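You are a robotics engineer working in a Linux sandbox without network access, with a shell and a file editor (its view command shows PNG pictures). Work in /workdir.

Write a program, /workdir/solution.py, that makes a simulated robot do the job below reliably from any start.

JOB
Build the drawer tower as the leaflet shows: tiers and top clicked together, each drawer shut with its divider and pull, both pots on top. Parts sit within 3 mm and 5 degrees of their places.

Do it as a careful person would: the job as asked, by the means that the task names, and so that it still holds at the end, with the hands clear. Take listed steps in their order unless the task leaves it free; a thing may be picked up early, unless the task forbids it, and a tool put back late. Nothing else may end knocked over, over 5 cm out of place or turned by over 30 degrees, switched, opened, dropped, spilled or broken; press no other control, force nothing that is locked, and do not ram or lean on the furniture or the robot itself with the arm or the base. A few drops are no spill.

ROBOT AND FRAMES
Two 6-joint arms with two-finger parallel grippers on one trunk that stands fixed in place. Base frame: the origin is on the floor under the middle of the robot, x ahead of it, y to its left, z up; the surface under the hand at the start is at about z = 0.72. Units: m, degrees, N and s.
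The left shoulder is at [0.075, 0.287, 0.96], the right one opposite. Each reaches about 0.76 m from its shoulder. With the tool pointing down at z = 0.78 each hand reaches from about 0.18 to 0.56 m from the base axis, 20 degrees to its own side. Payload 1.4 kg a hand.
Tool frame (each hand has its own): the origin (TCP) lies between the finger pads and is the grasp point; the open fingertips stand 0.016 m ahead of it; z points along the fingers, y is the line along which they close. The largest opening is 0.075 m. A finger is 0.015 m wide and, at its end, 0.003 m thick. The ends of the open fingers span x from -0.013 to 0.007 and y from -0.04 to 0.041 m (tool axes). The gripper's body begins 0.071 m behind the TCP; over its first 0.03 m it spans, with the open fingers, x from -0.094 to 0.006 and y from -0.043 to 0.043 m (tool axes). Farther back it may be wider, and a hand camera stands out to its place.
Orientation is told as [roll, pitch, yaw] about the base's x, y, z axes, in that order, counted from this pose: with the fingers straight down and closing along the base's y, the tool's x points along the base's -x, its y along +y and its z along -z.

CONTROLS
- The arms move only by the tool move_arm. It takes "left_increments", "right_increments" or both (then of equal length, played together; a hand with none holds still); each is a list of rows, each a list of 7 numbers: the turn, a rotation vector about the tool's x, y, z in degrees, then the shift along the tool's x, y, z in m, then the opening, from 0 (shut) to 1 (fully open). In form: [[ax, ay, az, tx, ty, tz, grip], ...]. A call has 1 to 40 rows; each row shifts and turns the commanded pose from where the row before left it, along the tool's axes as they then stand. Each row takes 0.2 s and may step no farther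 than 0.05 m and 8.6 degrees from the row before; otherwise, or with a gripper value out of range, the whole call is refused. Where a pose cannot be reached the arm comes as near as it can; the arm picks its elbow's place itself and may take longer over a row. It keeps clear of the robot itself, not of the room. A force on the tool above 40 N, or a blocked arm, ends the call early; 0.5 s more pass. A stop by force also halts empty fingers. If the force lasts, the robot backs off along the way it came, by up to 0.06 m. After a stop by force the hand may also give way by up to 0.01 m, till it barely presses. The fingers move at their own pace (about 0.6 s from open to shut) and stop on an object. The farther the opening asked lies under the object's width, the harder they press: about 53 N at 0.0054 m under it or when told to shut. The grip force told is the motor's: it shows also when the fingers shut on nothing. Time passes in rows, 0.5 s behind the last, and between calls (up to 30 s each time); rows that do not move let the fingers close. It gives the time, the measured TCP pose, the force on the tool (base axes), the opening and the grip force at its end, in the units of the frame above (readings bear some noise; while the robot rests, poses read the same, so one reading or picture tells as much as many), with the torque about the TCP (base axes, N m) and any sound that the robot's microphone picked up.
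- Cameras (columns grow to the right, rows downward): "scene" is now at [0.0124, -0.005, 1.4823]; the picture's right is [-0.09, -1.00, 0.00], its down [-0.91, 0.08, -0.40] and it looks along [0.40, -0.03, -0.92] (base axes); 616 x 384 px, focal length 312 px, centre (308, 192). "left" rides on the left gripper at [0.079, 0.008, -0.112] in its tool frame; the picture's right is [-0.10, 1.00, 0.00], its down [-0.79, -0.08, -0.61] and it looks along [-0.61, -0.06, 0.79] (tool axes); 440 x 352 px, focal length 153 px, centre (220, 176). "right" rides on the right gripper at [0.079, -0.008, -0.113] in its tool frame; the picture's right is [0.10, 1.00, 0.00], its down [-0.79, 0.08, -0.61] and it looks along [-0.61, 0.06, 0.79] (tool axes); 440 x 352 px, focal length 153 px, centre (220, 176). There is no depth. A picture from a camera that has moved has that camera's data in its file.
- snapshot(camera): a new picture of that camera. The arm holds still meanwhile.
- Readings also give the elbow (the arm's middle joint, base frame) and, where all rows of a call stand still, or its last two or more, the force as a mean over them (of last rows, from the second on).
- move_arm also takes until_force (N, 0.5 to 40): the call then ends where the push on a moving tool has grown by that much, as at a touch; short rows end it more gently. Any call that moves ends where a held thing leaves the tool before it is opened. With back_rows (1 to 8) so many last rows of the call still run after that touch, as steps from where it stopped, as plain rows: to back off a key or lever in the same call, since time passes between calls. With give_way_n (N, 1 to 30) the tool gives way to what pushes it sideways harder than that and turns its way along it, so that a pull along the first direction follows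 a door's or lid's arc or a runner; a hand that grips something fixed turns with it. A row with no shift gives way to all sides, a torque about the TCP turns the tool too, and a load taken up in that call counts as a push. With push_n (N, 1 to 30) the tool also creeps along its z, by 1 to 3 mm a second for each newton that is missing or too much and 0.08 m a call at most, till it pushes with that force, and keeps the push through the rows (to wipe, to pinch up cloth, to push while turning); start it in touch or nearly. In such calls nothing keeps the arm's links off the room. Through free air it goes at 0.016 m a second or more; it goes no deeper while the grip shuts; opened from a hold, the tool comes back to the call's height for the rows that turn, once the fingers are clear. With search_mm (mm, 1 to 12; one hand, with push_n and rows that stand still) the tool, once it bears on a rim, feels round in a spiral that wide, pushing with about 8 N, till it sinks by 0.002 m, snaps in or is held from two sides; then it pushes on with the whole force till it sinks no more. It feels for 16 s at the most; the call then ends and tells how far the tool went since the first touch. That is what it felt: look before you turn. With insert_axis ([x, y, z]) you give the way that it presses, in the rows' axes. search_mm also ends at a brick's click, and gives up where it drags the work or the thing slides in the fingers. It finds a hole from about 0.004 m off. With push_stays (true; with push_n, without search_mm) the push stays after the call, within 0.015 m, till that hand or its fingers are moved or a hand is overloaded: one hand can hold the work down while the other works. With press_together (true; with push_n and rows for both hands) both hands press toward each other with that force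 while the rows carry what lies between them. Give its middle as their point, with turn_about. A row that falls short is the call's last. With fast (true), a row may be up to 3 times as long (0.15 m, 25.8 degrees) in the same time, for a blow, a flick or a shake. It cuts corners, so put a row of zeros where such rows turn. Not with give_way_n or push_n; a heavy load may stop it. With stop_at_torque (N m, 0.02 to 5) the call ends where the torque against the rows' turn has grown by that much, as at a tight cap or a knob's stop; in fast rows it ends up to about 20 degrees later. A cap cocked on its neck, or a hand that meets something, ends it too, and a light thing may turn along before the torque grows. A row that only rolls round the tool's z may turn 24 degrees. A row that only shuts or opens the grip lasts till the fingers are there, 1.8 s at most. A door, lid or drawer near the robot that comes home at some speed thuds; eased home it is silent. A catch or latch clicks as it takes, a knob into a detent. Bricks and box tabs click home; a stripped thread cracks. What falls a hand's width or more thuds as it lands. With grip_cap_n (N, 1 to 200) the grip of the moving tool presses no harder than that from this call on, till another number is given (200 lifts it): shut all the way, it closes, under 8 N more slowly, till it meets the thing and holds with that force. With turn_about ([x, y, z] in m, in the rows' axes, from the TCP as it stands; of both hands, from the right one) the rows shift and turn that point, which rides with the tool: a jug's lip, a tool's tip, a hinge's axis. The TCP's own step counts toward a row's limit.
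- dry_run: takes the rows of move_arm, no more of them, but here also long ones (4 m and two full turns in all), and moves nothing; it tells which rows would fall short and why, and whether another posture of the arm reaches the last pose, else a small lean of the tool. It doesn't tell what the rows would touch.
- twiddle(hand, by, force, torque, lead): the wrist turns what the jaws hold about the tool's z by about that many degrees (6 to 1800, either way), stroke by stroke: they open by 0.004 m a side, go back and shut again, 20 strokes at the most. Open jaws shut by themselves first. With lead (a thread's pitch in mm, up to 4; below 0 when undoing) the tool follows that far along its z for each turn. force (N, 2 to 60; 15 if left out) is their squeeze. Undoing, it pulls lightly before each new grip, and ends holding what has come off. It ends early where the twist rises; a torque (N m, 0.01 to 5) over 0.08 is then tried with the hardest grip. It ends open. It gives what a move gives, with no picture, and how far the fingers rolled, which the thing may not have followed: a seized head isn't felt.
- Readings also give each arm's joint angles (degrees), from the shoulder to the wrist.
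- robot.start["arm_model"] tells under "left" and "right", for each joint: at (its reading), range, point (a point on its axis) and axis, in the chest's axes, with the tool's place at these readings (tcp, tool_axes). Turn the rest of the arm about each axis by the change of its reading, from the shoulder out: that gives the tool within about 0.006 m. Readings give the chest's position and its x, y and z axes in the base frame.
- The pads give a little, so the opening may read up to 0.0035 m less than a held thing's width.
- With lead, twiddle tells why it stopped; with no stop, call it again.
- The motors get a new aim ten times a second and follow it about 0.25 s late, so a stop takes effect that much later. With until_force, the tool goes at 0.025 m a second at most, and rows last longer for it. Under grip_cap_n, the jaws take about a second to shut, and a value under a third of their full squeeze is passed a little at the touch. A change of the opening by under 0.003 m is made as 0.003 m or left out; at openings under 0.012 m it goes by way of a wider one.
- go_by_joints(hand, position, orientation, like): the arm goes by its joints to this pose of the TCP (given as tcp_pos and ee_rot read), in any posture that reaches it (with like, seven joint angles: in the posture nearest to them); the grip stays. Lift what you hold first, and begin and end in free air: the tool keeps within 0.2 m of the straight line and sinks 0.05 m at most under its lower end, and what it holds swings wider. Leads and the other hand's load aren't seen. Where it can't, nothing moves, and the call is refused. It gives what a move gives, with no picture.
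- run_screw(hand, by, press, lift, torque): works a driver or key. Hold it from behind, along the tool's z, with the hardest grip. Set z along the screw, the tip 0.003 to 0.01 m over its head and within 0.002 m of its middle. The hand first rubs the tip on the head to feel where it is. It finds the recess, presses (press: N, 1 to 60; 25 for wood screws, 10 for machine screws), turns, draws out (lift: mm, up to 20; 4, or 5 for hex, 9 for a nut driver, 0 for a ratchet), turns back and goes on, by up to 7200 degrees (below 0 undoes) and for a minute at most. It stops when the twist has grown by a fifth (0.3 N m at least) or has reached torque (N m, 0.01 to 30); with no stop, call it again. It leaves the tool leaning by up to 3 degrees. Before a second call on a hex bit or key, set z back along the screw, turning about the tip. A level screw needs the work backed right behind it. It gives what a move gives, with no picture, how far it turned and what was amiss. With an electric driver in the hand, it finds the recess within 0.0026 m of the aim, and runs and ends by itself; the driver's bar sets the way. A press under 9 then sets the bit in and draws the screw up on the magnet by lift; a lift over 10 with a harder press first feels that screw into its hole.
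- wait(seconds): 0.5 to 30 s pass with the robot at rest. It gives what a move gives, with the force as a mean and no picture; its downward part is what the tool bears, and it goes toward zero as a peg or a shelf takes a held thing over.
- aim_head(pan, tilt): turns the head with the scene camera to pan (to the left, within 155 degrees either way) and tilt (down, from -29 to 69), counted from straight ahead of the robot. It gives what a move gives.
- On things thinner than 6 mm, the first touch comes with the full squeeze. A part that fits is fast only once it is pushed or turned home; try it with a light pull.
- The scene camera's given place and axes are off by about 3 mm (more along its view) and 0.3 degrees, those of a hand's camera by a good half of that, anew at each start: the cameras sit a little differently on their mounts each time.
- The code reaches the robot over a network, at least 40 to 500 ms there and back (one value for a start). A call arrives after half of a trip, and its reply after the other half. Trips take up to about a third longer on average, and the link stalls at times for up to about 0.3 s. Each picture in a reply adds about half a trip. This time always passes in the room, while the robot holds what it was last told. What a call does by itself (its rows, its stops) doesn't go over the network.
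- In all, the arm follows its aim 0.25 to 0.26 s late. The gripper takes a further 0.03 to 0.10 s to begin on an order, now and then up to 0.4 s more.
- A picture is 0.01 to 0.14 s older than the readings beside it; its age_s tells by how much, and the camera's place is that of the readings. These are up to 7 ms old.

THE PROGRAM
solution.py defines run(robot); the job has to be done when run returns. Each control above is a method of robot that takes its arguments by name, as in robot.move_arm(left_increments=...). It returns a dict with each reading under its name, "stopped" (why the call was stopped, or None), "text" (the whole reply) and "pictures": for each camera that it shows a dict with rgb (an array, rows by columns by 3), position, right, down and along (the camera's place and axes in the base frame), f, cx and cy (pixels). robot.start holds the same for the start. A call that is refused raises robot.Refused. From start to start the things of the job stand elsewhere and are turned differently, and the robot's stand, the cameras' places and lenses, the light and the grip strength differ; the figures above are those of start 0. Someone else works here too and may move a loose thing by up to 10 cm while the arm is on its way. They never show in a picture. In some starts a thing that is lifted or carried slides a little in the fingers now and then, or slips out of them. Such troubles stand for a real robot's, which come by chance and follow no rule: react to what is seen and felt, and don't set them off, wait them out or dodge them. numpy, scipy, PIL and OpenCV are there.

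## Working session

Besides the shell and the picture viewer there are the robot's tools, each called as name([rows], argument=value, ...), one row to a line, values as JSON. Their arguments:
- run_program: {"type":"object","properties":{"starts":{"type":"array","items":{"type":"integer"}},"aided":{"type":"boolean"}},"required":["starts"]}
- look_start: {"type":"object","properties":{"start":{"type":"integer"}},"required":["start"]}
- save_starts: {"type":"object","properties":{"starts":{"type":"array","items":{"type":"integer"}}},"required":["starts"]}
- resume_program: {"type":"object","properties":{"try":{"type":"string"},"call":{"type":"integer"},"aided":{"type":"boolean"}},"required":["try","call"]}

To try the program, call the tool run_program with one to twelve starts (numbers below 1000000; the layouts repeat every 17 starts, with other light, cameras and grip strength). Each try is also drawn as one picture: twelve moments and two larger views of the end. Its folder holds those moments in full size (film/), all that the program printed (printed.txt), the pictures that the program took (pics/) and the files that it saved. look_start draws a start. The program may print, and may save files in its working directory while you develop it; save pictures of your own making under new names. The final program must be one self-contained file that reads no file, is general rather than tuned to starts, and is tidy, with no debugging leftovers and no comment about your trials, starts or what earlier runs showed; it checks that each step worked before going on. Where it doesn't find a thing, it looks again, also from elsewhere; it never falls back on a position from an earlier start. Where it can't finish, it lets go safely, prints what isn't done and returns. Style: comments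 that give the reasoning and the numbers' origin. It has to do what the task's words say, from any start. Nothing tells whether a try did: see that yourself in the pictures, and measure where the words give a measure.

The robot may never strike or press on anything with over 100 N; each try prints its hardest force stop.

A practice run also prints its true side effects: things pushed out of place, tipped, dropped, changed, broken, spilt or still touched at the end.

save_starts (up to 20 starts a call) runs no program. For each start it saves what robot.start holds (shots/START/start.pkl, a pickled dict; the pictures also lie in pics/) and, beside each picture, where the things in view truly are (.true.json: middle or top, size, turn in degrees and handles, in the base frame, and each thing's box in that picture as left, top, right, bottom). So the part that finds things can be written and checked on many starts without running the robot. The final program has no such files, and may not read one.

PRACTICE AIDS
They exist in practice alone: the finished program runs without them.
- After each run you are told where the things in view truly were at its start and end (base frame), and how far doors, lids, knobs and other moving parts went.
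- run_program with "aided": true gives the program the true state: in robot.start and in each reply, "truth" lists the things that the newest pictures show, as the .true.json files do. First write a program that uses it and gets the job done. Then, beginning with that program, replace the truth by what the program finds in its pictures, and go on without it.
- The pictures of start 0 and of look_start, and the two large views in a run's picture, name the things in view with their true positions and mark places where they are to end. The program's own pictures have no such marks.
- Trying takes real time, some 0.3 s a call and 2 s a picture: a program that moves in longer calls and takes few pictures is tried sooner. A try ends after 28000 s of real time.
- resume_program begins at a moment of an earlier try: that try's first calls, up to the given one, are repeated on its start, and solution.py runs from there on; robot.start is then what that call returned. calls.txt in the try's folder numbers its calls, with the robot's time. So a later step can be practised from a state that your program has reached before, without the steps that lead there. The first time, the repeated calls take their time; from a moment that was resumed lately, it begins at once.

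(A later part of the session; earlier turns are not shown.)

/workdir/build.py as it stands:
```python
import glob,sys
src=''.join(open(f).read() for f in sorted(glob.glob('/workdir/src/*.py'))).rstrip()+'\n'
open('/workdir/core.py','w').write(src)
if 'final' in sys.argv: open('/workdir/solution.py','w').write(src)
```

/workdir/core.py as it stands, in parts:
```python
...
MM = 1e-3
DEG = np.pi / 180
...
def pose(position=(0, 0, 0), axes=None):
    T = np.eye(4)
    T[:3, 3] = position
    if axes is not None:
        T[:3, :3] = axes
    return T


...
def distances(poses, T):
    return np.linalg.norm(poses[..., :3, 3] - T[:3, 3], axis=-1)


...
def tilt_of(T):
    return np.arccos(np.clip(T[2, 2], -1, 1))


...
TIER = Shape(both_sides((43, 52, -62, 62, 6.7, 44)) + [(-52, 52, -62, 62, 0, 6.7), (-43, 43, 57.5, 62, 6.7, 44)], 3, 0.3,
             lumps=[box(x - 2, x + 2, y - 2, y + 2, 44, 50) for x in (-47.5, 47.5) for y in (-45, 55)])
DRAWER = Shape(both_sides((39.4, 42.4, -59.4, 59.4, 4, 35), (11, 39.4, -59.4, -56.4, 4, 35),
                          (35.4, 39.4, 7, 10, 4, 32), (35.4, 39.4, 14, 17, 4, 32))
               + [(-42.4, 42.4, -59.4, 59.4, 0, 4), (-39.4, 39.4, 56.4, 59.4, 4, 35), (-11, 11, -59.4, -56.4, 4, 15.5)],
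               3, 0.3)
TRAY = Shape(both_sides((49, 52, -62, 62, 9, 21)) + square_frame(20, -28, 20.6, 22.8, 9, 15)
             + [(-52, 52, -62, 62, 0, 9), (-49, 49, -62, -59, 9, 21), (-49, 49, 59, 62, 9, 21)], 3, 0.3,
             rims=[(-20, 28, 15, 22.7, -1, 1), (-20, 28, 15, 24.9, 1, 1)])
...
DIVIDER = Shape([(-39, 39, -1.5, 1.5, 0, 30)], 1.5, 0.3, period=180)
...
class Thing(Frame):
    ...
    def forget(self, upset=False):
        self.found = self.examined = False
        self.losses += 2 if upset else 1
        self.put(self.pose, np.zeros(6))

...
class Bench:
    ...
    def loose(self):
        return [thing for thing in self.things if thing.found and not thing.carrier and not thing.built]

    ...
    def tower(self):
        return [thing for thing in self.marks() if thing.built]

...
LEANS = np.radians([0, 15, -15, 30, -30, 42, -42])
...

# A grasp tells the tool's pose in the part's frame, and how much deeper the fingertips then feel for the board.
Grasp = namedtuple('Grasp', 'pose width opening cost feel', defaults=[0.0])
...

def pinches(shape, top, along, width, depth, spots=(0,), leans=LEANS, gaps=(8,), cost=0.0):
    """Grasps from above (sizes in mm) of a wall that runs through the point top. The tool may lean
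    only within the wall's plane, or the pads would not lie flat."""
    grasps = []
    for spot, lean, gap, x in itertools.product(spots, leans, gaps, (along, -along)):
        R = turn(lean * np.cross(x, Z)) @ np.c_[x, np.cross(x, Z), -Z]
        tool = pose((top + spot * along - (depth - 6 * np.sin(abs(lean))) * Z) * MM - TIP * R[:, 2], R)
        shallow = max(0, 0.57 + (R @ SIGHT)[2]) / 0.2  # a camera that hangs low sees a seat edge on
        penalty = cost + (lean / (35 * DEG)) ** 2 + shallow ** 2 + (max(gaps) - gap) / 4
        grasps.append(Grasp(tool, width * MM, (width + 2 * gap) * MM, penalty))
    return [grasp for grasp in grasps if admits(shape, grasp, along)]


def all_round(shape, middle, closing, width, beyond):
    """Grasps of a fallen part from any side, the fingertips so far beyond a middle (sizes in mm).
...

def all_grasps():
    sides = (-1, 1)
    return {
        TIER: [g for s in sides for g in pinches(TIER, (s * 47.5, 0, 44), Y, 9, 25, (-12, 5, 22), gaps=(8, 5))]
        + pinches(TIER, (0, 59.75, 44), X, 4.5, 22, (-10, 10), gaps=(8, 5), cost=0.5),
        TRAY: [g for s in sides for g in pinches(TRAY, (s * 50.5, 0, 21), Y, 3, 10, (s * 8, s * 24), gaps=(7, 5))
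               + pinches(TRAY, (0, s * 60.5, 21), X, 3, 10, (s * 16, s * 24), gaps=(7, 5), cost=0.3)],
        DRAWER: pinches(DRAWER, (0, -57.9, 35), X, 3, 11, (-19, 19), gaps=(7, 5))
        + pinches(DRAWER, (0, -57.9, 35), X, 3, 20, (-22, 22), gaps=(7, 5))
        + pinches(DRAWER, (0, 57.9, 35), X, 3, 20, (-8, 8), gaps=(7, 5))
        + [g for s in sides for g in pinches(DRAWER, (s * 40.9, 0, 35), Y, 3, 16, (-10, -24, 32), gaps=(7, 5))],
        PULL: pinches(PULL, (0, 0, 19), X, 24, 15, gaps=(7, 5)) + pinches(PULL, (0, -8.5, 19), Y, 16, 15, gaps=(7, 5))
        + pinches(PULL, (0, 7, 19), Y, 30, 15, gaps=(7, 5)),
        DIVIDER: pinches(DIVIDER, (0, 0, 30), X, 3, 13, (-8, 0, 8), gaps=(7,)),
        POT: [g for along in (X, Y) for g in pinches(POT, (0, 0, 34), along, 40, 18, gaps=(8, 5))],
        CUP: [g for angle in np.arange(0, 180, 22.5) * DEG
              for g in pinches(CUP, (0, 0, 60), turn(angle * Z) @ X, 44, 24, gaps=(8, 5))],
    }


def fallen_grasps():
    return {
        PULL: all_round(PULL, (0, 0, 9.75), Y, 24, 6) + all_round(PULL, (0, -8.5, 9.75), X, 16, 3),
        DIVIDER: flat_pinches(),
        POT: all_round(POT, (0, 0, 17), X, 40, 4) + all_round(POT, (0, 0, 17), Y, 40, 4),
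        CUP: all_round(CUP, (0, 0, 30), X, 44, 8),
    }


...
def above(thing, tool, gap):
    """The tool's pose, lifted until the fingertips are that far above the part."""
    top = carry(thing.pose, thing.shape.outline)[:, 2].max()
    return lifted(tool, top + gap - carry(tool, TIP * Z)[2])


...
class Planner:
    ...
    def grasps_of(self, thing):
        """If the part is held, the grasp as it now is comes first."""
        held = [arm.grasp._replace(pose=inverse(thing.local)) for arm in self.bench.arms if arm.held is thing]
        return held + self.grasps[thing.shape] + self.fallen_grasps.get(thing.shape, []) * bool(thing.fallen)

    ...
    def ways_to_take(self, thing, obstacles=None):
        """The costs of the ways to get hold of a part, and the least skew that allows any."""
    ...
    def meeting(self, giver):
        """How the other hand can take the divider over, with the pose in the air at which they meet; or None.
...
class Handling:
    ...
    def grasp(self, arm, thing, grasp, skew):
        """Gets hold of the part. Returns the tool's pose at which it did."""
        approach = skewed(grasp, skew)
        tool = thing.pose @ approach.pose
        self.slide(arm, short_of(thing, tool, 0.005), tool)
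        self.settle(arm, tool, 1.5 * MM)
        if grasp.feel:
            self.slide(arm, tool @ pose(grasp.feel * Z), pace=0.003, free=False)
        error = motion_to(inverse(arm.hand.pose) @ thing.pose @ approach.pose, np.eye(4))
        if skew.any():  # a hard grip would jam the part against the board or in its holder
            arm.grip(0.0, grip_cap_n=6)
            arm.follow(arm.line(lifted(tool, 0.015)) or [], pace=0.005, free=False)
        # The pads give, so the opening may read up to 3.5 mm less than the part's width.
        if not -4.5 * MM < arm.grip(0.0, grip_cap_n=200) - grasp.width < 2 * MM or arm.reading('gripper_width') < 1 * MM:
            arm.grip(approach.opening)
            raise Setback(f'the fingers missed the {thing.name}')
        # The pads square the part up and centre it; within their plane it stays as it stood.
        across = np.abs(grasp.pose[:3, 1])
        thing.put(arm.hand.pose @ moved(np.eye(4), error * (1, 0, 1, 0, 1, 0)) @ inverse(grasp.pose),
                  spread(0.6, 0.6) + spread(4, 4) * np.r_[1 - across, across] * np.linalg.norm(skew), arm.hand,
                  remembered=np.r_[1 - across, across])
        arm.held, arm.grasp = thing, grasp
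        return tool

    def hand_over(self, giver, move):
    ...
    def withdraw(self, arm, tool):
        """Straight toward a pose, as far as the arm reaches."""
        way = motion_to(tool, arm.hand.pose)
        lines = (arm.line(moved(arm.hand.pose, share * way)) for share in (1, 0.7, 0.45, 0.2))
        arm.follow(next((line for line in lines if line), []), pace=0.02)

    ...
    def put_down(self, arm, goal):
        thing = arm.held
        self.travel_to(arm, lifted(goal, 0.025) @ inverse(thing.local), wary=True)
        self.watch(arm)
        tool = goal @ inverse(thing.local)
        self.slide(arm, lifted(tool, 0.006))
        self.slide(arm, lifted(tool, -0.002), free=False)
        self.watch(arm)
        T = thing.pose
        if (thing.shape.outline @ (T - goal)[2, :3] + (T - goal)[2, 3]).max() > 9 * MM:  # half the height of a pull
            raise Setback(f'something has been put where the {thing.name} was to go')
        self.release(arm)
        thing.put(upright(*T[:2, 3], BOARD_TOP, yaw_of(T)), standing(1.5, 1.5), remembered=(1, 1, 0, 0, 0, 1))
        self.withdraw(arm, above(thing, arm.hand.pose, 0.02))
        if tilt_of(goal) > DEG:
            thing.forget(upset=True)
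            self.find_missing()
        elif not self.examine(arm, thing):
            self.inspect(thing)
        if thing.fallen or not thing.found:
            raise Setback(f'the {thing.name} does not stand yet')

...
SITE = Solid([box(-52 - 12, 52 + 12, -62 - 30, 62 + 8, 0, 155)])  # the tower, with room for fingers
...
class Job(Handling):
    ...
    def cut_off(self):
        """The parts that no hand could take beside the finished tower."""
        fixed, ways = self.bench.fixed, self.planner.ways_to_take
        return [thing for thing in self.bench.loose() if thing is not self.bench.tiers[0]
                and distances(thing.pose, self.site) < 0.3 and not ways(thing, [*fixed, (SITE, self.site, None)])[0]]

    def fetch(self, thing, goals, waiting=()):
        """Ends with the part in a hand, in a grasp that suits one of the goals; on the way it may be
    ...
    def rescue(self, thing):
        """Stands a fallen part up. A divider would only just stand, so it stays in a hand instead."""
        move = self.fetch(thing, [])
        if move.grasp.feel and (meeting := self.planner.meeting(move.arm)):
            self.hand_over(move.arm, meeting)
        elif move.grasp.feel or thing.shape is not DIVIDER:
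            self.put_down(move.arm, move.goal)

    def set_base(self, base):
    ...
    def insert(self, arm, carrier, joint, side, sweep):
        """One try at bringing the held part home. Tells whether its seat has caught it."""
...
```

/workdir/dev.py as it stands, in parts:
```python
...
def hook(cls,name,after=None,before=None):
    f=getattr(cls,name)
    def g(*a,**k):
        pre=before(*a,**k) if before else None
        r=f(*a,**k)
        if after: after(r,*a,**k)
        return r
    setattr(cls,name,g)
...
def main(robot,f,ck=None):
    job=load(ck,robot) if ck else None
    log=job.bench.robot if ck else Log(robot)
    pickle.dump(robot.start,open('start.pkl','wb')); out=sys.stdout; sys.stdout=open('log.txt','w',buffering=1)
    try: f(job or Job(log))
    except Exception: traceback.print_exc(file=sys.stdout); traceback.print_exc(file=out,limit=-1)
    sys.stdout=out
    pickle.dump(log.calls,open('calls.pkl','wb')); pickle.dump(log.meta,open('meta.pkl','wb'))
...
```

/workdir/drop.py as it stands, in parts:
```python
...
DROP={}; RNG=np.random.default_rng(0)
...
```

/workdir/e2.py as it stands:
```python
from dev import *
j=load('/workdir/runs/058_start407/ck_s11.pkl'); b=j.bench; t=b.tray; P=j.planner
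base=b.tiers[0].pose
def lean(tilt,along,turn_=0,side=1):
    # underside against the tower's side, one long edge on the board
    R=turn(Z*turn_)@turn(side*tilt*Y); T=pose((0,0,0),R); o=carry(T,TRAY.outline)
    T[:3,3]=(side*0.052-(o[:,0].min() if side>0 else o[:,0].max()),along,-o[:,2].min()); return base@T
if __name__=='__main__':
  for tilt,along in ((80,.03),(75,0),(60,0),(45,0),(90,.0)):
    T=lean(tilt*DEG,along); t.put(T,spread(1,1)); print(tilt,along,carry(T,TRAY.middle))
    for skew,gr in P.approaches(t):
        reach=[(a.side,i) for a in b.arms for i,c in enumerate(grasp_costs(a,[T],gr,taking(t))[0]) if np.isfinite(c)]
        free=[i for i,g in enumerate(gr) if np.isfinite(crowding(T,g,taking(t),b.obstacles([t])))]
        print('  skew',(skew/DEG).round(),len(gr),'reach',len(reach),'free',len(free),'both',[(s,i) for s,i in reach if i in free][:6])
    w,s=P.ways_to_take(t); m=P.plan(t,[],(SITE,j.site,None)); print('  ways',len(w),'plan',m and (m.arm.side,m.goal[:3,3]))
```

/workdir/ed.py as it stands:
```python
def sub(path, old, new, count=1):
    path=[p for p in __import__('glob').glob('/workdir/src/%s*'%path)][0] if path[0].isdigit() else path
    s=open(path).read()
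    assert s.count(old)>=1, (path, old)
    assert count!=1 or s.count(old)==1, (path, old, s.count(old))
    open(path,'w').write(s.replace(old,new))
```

```bash
cd /workdir && python3 - <<'E'
from ed import sub
sub('60', "how much deeper the fingertips then feel for the board.", "how much deeper the fingertips then feel for the ground.")
sub('60', "leans=LEANS, gaps=(8,), cost=0.0):", "leans=LEANS, gaps=(8,), cost=0.0, feel=0.0):")
sub('60', "(width + 2 * gap) * MM, penalty))", "(width + 2 * gap) * MM, penalty, feel * MM))")
sub('60', '''def all_grasps():
    sides = (-1, 1)
''', '''def all_grasps():
    """A part may slide in the fingers, so they take it as deep as it allows. The tray's walls are
    only 12 mm high inside, so there the fingertips go on till they touch its floor."""
    sides = (-1, 1)
''')
sub('60', "(s * 8, s * 24), gaps=(7, 5))\n", "(s * 8, s * 24), gaps=(7, 5), feel=3.5)\n")
sub('60', "(s * 16, s * 24), gaps=(7, 5), cost=0.3)],", "(s * 16, s * 24), gaps=(7, 5), cost=0.3, feel=3.5)],")
sub('60', "11, (-19, 19), gaps=(7, 5))", "11, (-19, 19), gaps=(7, 5), cost=1)")
sub('60', '''def fallen_grasps():
    return {
''', '''def edge_pinches(shape, height, spots):
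    """Grasps of a box that stands on edge: across its height, over a wall at these spots and their mirror images."""
    return [grasp for (x, y), side in itertools.product(spots, (1, -1))
            for grasp in all_round(shape, (side * x, y, height / 2), Z, height, 16)]


def fallen_grasps():
    """A tray that leans on something has its back covered, but its walls can be taken aslant."""
    return {
        TIER: edge_pinches(TIER, 44, [(47.5, 5), (25, 59.75)])
        + [g for s in (1, -1) for g in all_round(TIER, (s * 47.5, -62, 27), X, 9, 16)],
        DRAWER: edge_pinches(DRAWER, 35, [(40.9, -35), (40.9, 35), (25, -57.9), (25, 57.9)]),
        TRAY: edge_pinches(TRAY, 21, [(50.5, -55), (50.5, 0), (50.5, 55), (25, -60.5), (25, 60.5)])
        + [g for s in (1, -1) for g in pinches(TRAY, (s * 50.5, 0, 21), Y, 3, 8, (-25, 0, 25), LEANS[1:], (5,), cost=14)
           + pinches(TRAY, (0, s * 60.5, 21), X, 3, 8, (-20, 0, 20), LEANS[1:], (5,), cost=14)],
''')
sub('60', "self.fallen_grasps.get(thing.shape, []) * bool(thing.fallen)", "self.fallen_grasps[thing.shape] * bool(thing.fallen)")
sub('70', "        if grasp.feel:\n", "        if grasp.feel and not skew.any():\n")
sub('70', '''        self.withdraw(arm, above(thing, arm.hand.pose, 0.02))
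        if tilt_of(goal) > DEG:
            thing.forget(upset=True)
''', '''        tipped = tilt_of(goal) > DEG  # then it rests on a finger, which is drawn out from under it
        self.withdraw(arm, arm.hand.pose @ pose(-0.05 * Z) if tipped else above(thing, arm.hand.pose, 0.02))
        if tipped:
            thing.forget(upset=True)
''')
sub('80', '''        move = self.fetch(thing, [])
        if move.grasp.feel and (meeting := self.planner.meeting(move.arm)):
            self.hand_over(move.arm, meeting)
        elif move.grasp.feel or thing.shape is not DIVIDER:
''', '''        move = self.fetch(thing, [])
        flat = thing.shape is DIVIDER and move.grasp.feel
        if flat and (meeting := self.planner.meeting(move.arm)):
            self.hand_over(move.arm, meeting)
        elif flat or thing.shape is not DIVIDER:
''')
sub('80', '''        """The parts that no hand could take beside the finished tower."""
        fixed, ways = self.bench.fixed, self.planner.ways_to_take
        return [thing for thing in self.bench.loose() if thing is not self.bench.tiers[0]
                and distances(thing.pose, self.site) < 0.3 and not ways(thing, [*fixed, (SITE, self.site, None)])[0]]
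''', '''        """The parts that no hand could take beside the finished tower. Tipped pads have too little hold on the tray."""
        def hemmed_in(thing):
            ways, skew = self.planner.ways_to_take(thing, [*self.bench.fixed, (SITE, self.site, None)])
            return not ways or (thing.shape is TRAY and skew.any())

        return [thing for thing in self.bench.loose() if thing is not self.bench.tiers[0]
                and distances(thing.pose, self.site) < 0.3 and hemmed_in(thing)]
''')
E
grep -n "feel" src/70_handling.py; python3 build.py; python3 - <<'E'
import sys,time; sys.path.insert(0,'/workdir')
from core import *
t=time.time(); f=fallen_grasps(); print(time.time()-t,[len(v) for v in f.values()])
E
time python3 e2.py | grep -v skew
```

```text
245:        if grasp.feel and not skew.any():
246:            self.slide(arm, tool @ pose(grasp.feel * Z), pace=0.003, free=False)
0.8717269897460938 [158, 332, 450, 100, 96, 144, 72]
80 0.03 [ 0.415 -0.01   0.779]
  ways 17 plan ('left', array([0.397, 0.225, 0.769]))
75 0 [ 0.397 -0.035  0.779]
  ways 8 plan ('right', array([ 0.253, -0.206,  0.726]))
60 0 [ 0.405 -0.043  0.776]
  ways 8 plan ('right', array([ 0.253, -0.206,  0.726]))
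45 0 [ 0.412 -0.049  0.77 ]
  ways 20 plan ('right', array([ 0.253, -0.206,  0.726]))
90 0.0 [ 0.387 -0.025  0.778]
  ways 6 plan ('right', array([ 0.253, -0.281,  0.726]))
real	2m7.718s
user	2m7.341s
sys	0m0.540s
```

```bash
cd /workdir && python3 - <<'E'
from ed import sub
sub('70', "        if grasp.feel and not skew.any():\n", "        if grasp.feel:\n")
E
cat > drop3.py <<'E'
"""dev: the whole job, letting go of big parts several times"""
from drop2 import *
import drop2,collections
drop2.P=dict.fromkeys(drop2.P,0); COUNT=collections.Counter(); N={TIER:1,DRAWER:1,TRAY:5}
def _g(r,j,t,goals,waiting=()):
    if goals and j.bench.tiers[0].built and COUNT[id(t)]<N.get(t.shape,0): COUNT[id(t)]+=1; DROP['now']=True
hook(Job,'fetch',_g)
E
python3 build.py; cat > solution.py <<'F'
import sys; sys.path.insert(0,'/workdir')
from drop3 import *
FAILS[0]=6; SEED[0]=59
def run(robot): main(robot,dropping)
F
```

```text
(no output)
```

run_program(starts=[0,2,4,7,9,11,13,16], aided=true)

```text
start 0: the program ran to its end; ended at 1120 s after 570 calls; force stops 0; side effects: none; picture: runs/059_start0/film.png
truly, at the start (base frame, m): drawer tier middle [0.399, -0.083, 0.751], turned -9.0 degrees; drawer pull middle [0.336, -0.334, 0.736], turned -94.0 degrees; small drawer middle [0.229, 0.146, 0.743], turned 134.0 degrees; drawer divider middle [0.48, -0.366, 0.741], turned -90.0 degrees; drawer pull middle [0.273, -0.417, 0.736], turned 90.0 degrees; small drawer middle [0.251, -0.12, 0.743], turned -86.0 degrees; drawer divider middle [0.428, -0.366, 0.741], turned -90.0 degrees; drawer divider middle [0.376, -0.366, 0.741], turned -90.0 degrees; drawer pull middle [0.208, -0.275, 0.736], turned 106.0 degrees; small drawer middle [0.246,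 0.327, 0.743], turned -35.0 degrees; pen cup middle [0.204, -0.377, 0.756], turned -73.0 degrees; clip pot middle [0.286, -0.001, 0.743], turned 94.0 degrees; drawer tier middle [0.467, 0.332, 0.751], turned 136.0 degrees; drawer tier middle [0.479, 0.089, 0.751], turned -70.0 degrees; top tray middle [0.449, -0.24, 0.736], turned -74.0 degrees; work board middle [0.356, -0.066, 0.727], turned -90.0 degrees
truly, at the end (base frame, m): drawer tier middle [0.345, -0.02, 0.751], turned -45.0 degrees; drawer pull middle [0.298, -0.067, 0.802], turned -45.0 degrees; small drawer middle [0.345, -0.022, 0.795], turned -45.0 degrees; drawer divider middle [0.353, -0.012, 0.84], turned 135.0 degrees; drawer pull middle [0.298, -0.067, 0.846], turned -45.0 degrees; small drawer middle [0.344, -0.022, 0.75], turned -45.0 degrees; drawer pull middle [0.299, -0.068, 0.757], turned -45.0 degrees; small drawer middle [0.344, -0.021, 0.839], turned -45.0 degrees; pen cup middle [0.204, -0.377, 0.756], turned -73.0 degrees; clip pot middle [0.35, 0.18, 0.743], turned -158.0 degrees; drawer tier middle [0.345, -0.02, 0.795], turned -45.0 degrees; drawer tier middle [0.345, -0.02, 0.839], turned -45.0 degrees; top tray middle [0.497, -0.128, 0.736], turned 129.0 degrees

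start 2: the program ran to its end; ended at 1686 s after 752 calls; force stops 0; side effects: tower top on the floor; picture: runs/059_start2/film.png
truly, at the start (base frame, m): drawer tier middle [0.522, 0.004, 0.751], turned -91.0 degrees; drawer pull middle [0.339, -0.223, 0.736], turned -103.0 degrees; small drawer middle [0.336, 0.172, 0.743], turned -139.0 degrees; drawer divider middle [0.571, -0.297, 0.741], turned -91.0 degrees; drawer pull middle [0.291, -0.215, 0.736], turned -63.0 degrees; small drawer middle [0.346, -0.047, 0.743], turned -87.0 degrees; drawer divider middle [0.519, -0.296, 0.741], turned -91.0 degrees; drawer divider middle [0.467, -0.295, 0.741], turned -91.0 degrees; drawer pull middle [0.32, -0.308, 0.736], turned 21.0 degrees; small drawer middle [0.336, 0.401, 0.743], turned 151.0 degrees; pen cup middle [0.404, -0.189, 0.756], turned -79.0 degrees; clip pot middle [0.358, 0.063, 0.743], turned -79.0 degrees; drawer tier middle [0.573, 0.354, 0.751], turned -96.0 degrees; drawer tier middle [0.497, 0.149, 0.751], turned 83.0 degrees; top tray middle [0.531, -0.137, 0.736], turned -81.0 degrees; work board middle [0.452, 0.006, 0.727], turned -91.0 degrees
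truly, at the end (base frame, m): drawer tier middle [0.356, -0.017, 0.751], turned -47.0 degrees; drawer pull middle [0.308, -0.064, 0.757], turned -47.0 degrees; small drawer middle [0.355, -0.019, 0.75], turned -47.0 degrees; drawer divider middle [0.364, -0.01, 0.84], turned 133.0 degrees; drawer pull middle [0.307, -0.063, 0.802], turned -46.0 degrees; small drawer middle [0.355, -0.018, 0.795], turned -46.0 degrees; drawer pull middle [0.308, -0.063, 0.846], turned -47.0 degrees; small drawer middle [0.355, -0.018, 0.839], turned -47.0 degrees; pen cup middle [0.404, -0.189, 0.756], turned -79.0 degrees; clip pot middle [0.4, 0.25, 0.743], turned 44.0 degrees; drawer tier middle [0.356, -0.017, 0.795], turned -46.0 degrees; drawer tier middle [0.356, -0.017, 0.839], turned -46.0 degrees; top tray middle [0.339, -0.08, 0.01], turned 92.0 degrees

start 4: the program ran to its end; ended at 1496 s after 766 calls; force stops 0; side effects: none; picture: runs/059_start4/film.png
truly, at the start (base frame, m): drawer tier middle [0.514, 0.084, 0.751], turned 82.0 degrees; drawer pull middle [0.333, -0.235, 0.736], turned -79.0 degrees; small drawer middle [0.304, 0.229, 0.743], turned -102.0 degrees; drawer divider middle [0.527, -0.222, 0.741], turned -91.0 degrees; drawer pull middle [0.256, -0.254, 0.736], turned -51.0 degrees; small drawer middle [0.303, 0.029, 0.743], turned -87.0 degrees; drawer divider middle [0.475, -0.221, 0.741], turned -91.0 degrees; drawer divider middle [0.423, -0.219, 0.741], turned -91.0 degrees; drawer pull middle [0.239, -0.055, 0.736], turned -156.0 degrees; small drawer middle [0.346, 0.452, 0.743], turned -41.0 degrees; pen cup middle [0.372, -0.131, 0.756], turned -66.0 degrees; clip pot middle [0.299, 0.131, 0.743], turned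 88.0 degrees; drawer tier middle [0.542, 0.411, 0.751], turned -177.0 degrees; drawer tier middle [0.498, 0.234, 0.751], turned -87.0 degrees; top tray middle [0.5, -0.044, 0.736], turned -95.0 degrees; work board middle [0.409, 0.081, 0.727], turned -91.0 degrees
truly, at the end (base frame, m): drawer tier middle [0.347, -0.009, 0.751], turned -45.0 degrees; drawer pull middle [0.3, -0.057, 0.802], turned -45.0 degrees; small drawer middle [0.346, -0.011, 0.75], turned -46.0 degrees; drawer divider middle [0.355, -0.002, 0.84], turned 135.0 degrees; drawer pull middle [0.299, -0.056, 0.846], turned -45.0 degrees; small drawer middle [0.346, -0.011, 0.795], turned -45.0 degrees; drawer pull middle [0.299, -0.056, 0.757], turned -46.0 degrees; small drawer middle [0.346, -0.01, 0.839], turned -45.0 degrees; pen cup middle [0.372, -0.131, 0.756], turned -66.0 degrees; clip pot middle [0.298, 0.131, 0.743], turned 88.0 degrees; drawer tier middle [0.347, -0.009, 0.795], turned -45.0 degrees; drawer tier middle [0.347, -0.009, 0.839], turned -45.0 degrees; top tray middle [0.461, 0.141, 0.736], turned 20.0 degrees

start 7: the program ran to its end; ended at 1022 s after 527 calls; force stops 0; side effects: tower pink was dropped, not set down; tower top was dropped, not set down; picture: runs/059_start7/film.png
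truly, at the start (base frame, m): drawer tier middle [0.43, 0.02, 0.751], turned -90.0 degrees; drawer pull middle [0.322, -0.204, 0.736], turned 60.0 degrees; small drawer middle [0.275, 0.2, 0.743], turned -94.0 degrees; drawer divider middle [0.485, -0.28, 0.741], turned -90.0 degrees; drawer pull middle [0.292, -0.256, 0.736], turned -81.0 degrees; small drawer middle [0.271, -0.016, 0.743], turned 34.0 degrees; drawer divider middle [0.433, -0.28, 0.741], turned -90.0 degrees; drawer divider middle [0.381, -0.28, 0.741], turned -90.0 degrees; drawer pull middle [0.186, -0.317, 0.736], turned -33.0 degrees; small drawer middle [0.222, 0.399, 0.743], turned -4.0 degrees; pen cup middle [0.215, -0.197, 0.756], turned 2.0 degrees; clip pot middle [0.257, 0.106, 0.743], turned -82.0 degrees; drawer tier middle [0.453, 0.426, 0.751], turned 103.0 degrees; drawer tier middle [0.468, 0.179, 0.751], turned -109.0 degrees; top tray middle [0.463, -0.112, 0.736], turned 98.0 degrees; work board middle [0.36, 0.02, 0.727], turned -90.0 degrees
truly, at the end (base frame, m): drawer tier middle [0.346, -0.019, 0.751], turned -46.0 degrees; drawer pull middle [0.298, -0.066, 0.757], turned -46.0 degrees; small drawer middle [0.345, -0.02, 0.75], turned -46.0 degrees; drawer divider middle [0.354, -0.011, 0.84], turned 135.0 degrees; drawer pull middle [0.299, -0.066, 0.802], turned -46.0 degrees; small drawer middle [0.345, -0.02, 0.795], turned -46.0 degrees; drawer pull middle [0.299, -0.066, 0.846], turned -45.0 degrees; small drawer middle [0.345, -0.02, 0.839], turned -45.0 degrees; pen cup middle [0.215, -0.197, 0.756], turned 2.0 degrees; clip pot middle [0.257, 0.106, 0.743], turned -82.0 degrees; drawer tier middle [0.346, -0.019, 0.795], turned -46.0 degrees; drawer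 tier middle [0.346, -0.019, 0.839], turned -45.0 degrees; top tray middle [0.517, 0.037, 0.736], turned -169.0 degrees

start 9: the program ran to its end; ended at 2016 s after 835 calls; force stops 0; side effects: tower pull2 on the floor; tower teal is still touched; tower drawer0 is still touched; tower top was dropped, not set down; picture: runs/059_start9/film.png
truly, at the start (base frame, m): drawer tier middle [0.596, 0.001, 0.751], turned -107.0 degrees; drawer pull middle [0.32, -0.155, 0.736], turned -6.0 degrees; small drawer middle [0.375, 0.2, 0.743], turned -94.0 degrees; drawer divider middle [0.585, -0.28, 0.741], turned -90.0 degrees; drawer pull middle [0.298, -0.25, 0.736], turned 124.0 degrees; small drawer middle [0.403, -0.066, 0.743], turned -89.0 degrees; drawer divider middle [0.533, -0.28, 0.741], turned -90.0 degrees; drawer divider middle [0.481, -0.28, 0.741], turned -90.0 degrees; drawer pull middle [0.345, -0.283, 0.736], turned 105.0 degrees; small drawer middle [0.405, 0.395, 0.743], turned -138.0 degrees; pen cup middle [0.434, -0.178, 0.756], turned -3.0 degrees; clip pot middle [0.456, 0.073, 0.743], turned -111.0 degrees; drawer tier middle [0.569, 0.362, 0.751], turned -88.0 degrees; drawer tier middle [0.52, 0.186, 0.751], turned 82.0 degrees; top tray middle [0.545, -0.14, 0.736], turned -94.0 degrees; work board middle [0.46, 0.02, 0.727], turned -90.0 degrees
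truly, at the end (base frame, m): drawer tier middle [0.284, 0.026, 0.781], turned -180.0 degrees; drawer pull middle [0.213, -0.014, 0.764], turned -175.0 degrees; small drawer middle [0.271, 0.016, 0.777], turned -180.0 degrees; drawer pull middle [0.193, 0.02, 0.759], turned -175.0 degrees; small drawer middle [0.248, 0.054, 0.772], turned -180.0 degrees; small drawer middle [0.186, 0.107, 0.758], turned 178.0 degrees; pen cup middle [0.425, -0.199, 0.756], turned 20.0 degrees; clip pot middle [0.456, 0.073, 0.743], turned -111.0 degrees; drawer tier middle [0.257, 0.06, 0.775], turned -180.0 degrees; drawer tier middle [0.229, 0.094, 0.769], turned 180.0 degrees; top tray middle [0.375, -0.011, 0.736], turned -43.0 degrees

start 11: the program ran to its end; ended at 1160 s after 626 calls; force stops 0; side effects: tower top was dropped, not set down; tower pink was dropped, not set down; picture: runs/059_start11/film.png
truly, at the start (base frame, m): drawer tier middle [0.518, 0.03, 0.751], turned -91.0 degrees; drawer pull middle [0.329, -0.319, 0.736], turned -27.0 degrees; small drawer middle [0.367, 0.232, 0.743], turned -172.0 degrees; drawer divider middle [0.57, -0.27, 0.741], turned -91.0 degrees; drawer pull middle [0.424, -0.258, 0.736], turned -111.0 degrees; small drawer middle [0.343, -0.023, 0.743], turned -87.0 degrees; drawer divider middle [0.518, -0.27, 0.741], turned -91.0 degrees; drawer divider middle [0.466, -0.269, 0.741], turned -91.0 degrees; drawer pull middle [0.29, -0.206, 0.736], turned -8.0 degrees; small drawer middle [0.377, 0.382, 0.743], turned -24.0 degrees; pen cup middle [0.326, -0.15, 0.756], turned -145.0 degrees; clip pot middle [0.361, 0.13, 0.743], turned 80.0 degrees; drawer tier middle [0.632, 0.357, 0.751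], turned -40.0 degrees; drawer tier middle [0.544, 0.176, 0.751], turned -37.0 degrees; top tray middle [0.515, -0.124, 0.736], turned 146.0 degrees; work board middle [0.448, 0.031, 0.727], turned -91.0 degrees
truly, at the end (base frame, m): drawer tier middle [0.359, -0.012, 0.751], turned -44.0 degrees; drawer pull middle [0.311, -0.06, 0.846], turned -44.0 degrees; small drawer middle [0.357, -0.014, 0.75], turned -44.0 degrees; drawer divider middle [0.366, -0.005, 0.84], turned 136.0 degrees; drawer pull middle [0.312, -0.06, 0.802], turned -44.0 degrees; small drawer middle [0.358, -0.014, 0.795], turned -44.0 degrees; drawer pull middle [0.312, -0.061, 0.757], turned -44.0 degrees; small drawer middle [0.357, -0.013, 0.839], turned -44.0 degrees; pen cup middle [0.313, -0.155, 0.756], turned -150.0 degrees; clip pot middle [0.361, 0.13, 0.743], turned 80.0 degrees; drawer tier middle [0.359, -0.012, 0.795], turned -44.0 degrees; drawer tier middle [0.359, -0.012, 0.839], turned -44.0 degrees; top tray middle [0.447, -0.149, 0.736], turned 149.0 degrees

start 13: the program ran to its end; ended at 1529 s after 910 calls; force stops 0; side effects: tower top was dropped, not set down; picture: runs/059_start13/film.png
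truly, at the start (base frame, m): drawer tier middle [0.469, -0.072, 0.751], turned -90.0 degrees; drawer pull middle [0.274, -0.203, 0.736], turned 42.0 degrees; small drawer middle [0.305, 0.135, 0.743], turned 60.0 degrees; drawer divider middle [0.524, -0.372, 0.741], turned -90.0 degrees; drawer pull middle [0.253, -0.277, 0.736], turned -69.0 degrees; small drawer middle [0.313, -0.121, 0.743], turned 92.0 degrees; drawer divider middle [0.472, -0.372, 0.741], turned -90.0 degrees; drawer divider middle [0.42, -0.371, 0.741], turned -90.0 degrees; drawer pull middle [0.361, -0.332, 0.736], turned 134.0 degrees; small drawer middle [0.31, 0.288, 0.743], turned 125.0 degrees; pen cup middle [0.346, -0.22, 0.756], turned 127.0 degrees; clip pot middle [0.301, -0.033, 0.743], turned -98.0 degrees; drawer tier middle [0.463, 0.342, 0.751], turned 176.0 degrees; drawer tier middle [0.514, 0.076, 0.751], turned 48.0 degrees; top tray middle [0.54, -0.226, 0.736], turned -94.0 degrees; work board middle [0.399, -0.071, 0.727], turned -90.0 degrees
truly, at the end (base frame, m): drawer tier middle [0.348, -0.029, 0.751], turned -44.0 degrees; drawer pull middle [0.302, -0.077, 0.757], turned -44.0 degrees; small drawer middle [0.347, -0.03, 0.75], turned -44.0 degrees; drawer pull middle [0.302, -0.077, 0.802], turned -44.0 degrees; small drawer middle [0.382, -0.116, 0.768], turned -44.0 degrees; drawer pull middle [0.412, -0.26, 0.736], turned 101.0 degrees; small drawer middle [0.347, -0.03, 0.795], turned -44.0 degrees; pen cup middle [0.353, 0.005, 0.898], turned 129.0 degrees; clip pot middle [0.344, -0.063, 0.885], turned -44.0 degrees; drawer tier middle [0.348, -0.029, 0.795], turned -44.0 degrees; drawer tier middle [0.348, -0.029, 0.839], turned -44.0 degrees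; top tray middle [0.348, -0.029, 0.869], turned -44.0 degrees

start 16: the program ran to its end; ended at 173 s after 80 calls; force stops 0; side effects: none; picture: runs/059_start16/film.png
truly, at the start (base frame, m): drawer tier middle [0.428, 0.101, 0.751], turned -89.0 degrees; drawer pull middle [0.189, -0.072, 0.736], turned 118.0 degrees; small drawer middle [0.271, 0.279, 0.743], turned -93.0 degrees; drawer divider middle [0.487, -0.199, 0.741], turned -89.0 degrees; drawer pull middle [0.295, -0.188, 0.736], turned 59.0 degrees; small drawer middle [0.293, 0.026, 0.743], turned -180.0 degrees; drawer divider middle [0.435, -0.199, 0.741], turned -89.0 degrees; drawer divider middle [0.383, -0.2, 0.741], turned -89.0 degrees; drawer pull middle [0.232, -0.193, 0.736], turned 163.0 degrees; small drawer middle [0.223, 0.395, 0.743], turned -97.0 degrees; pen cup middle [0.307, -0.112, 0.756], turned -103.0 degrees; clip pot middle [0.306, 0.141, 0.743], turned 140.0 degrees; drawer tier middle [0.465, 0.443, 0.751], turned -35.0 degrees; drawer tier middle [0.441, 0.256, 0.751], turned -85.0 degrees; top tray middle [0.493, -0.031, 0.736], turned -74.0 degrees; work board middle [0.358, 0.1, 0.727], turned -89.0 degrees
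truly, at the end (base frame, m): drawer tier middle [0.428, 0.101, 0.751], turned -89.0 degrees; drawer pull middle [0.189, -0.072, 0.736], turned 118.0 degrees; small drawer middle [0.271, 0.279, 0.743], turned -93.0 degrees; drawer divider middle [0.487, -0.199, 0.741], turned -89.0 degrees; drawer pull middle [0.278, -0.236, 0.736], turned 64.0 degrees; small drawer middle [0.305, -0.301, 0.743], turned -90.0 degrees; drawer divider middle [0.435, -0.199, 0.741], turned -89.0 degrees; drawer divider middle [0.383, -0.2, 0.741], turned -89.0 degrees; drawer pull middle [0.232, -0.193, 0.736], turned 163.0 degrees; small drawer middle [0.223, 0.395, 0.743], turned -97.0 degrees; pen cup middle [0.43, -0.301, 0.756], turned 100.0 degrees; clip pot middle [0.306, 0.141, 0.743], turned 140.0 degrees; drawer tier middle [0.465, 0.443, 0.751], turned -35.0 degrees; drawer tier middle [0.441, 0.256, 0.751], turned -85.0 degrees; top tray middle [0.493, -0.031, 0.736], turned -74.0 degrees; work board middle [0.358, 0.1, 0.727], turned -89.0 degrees
```

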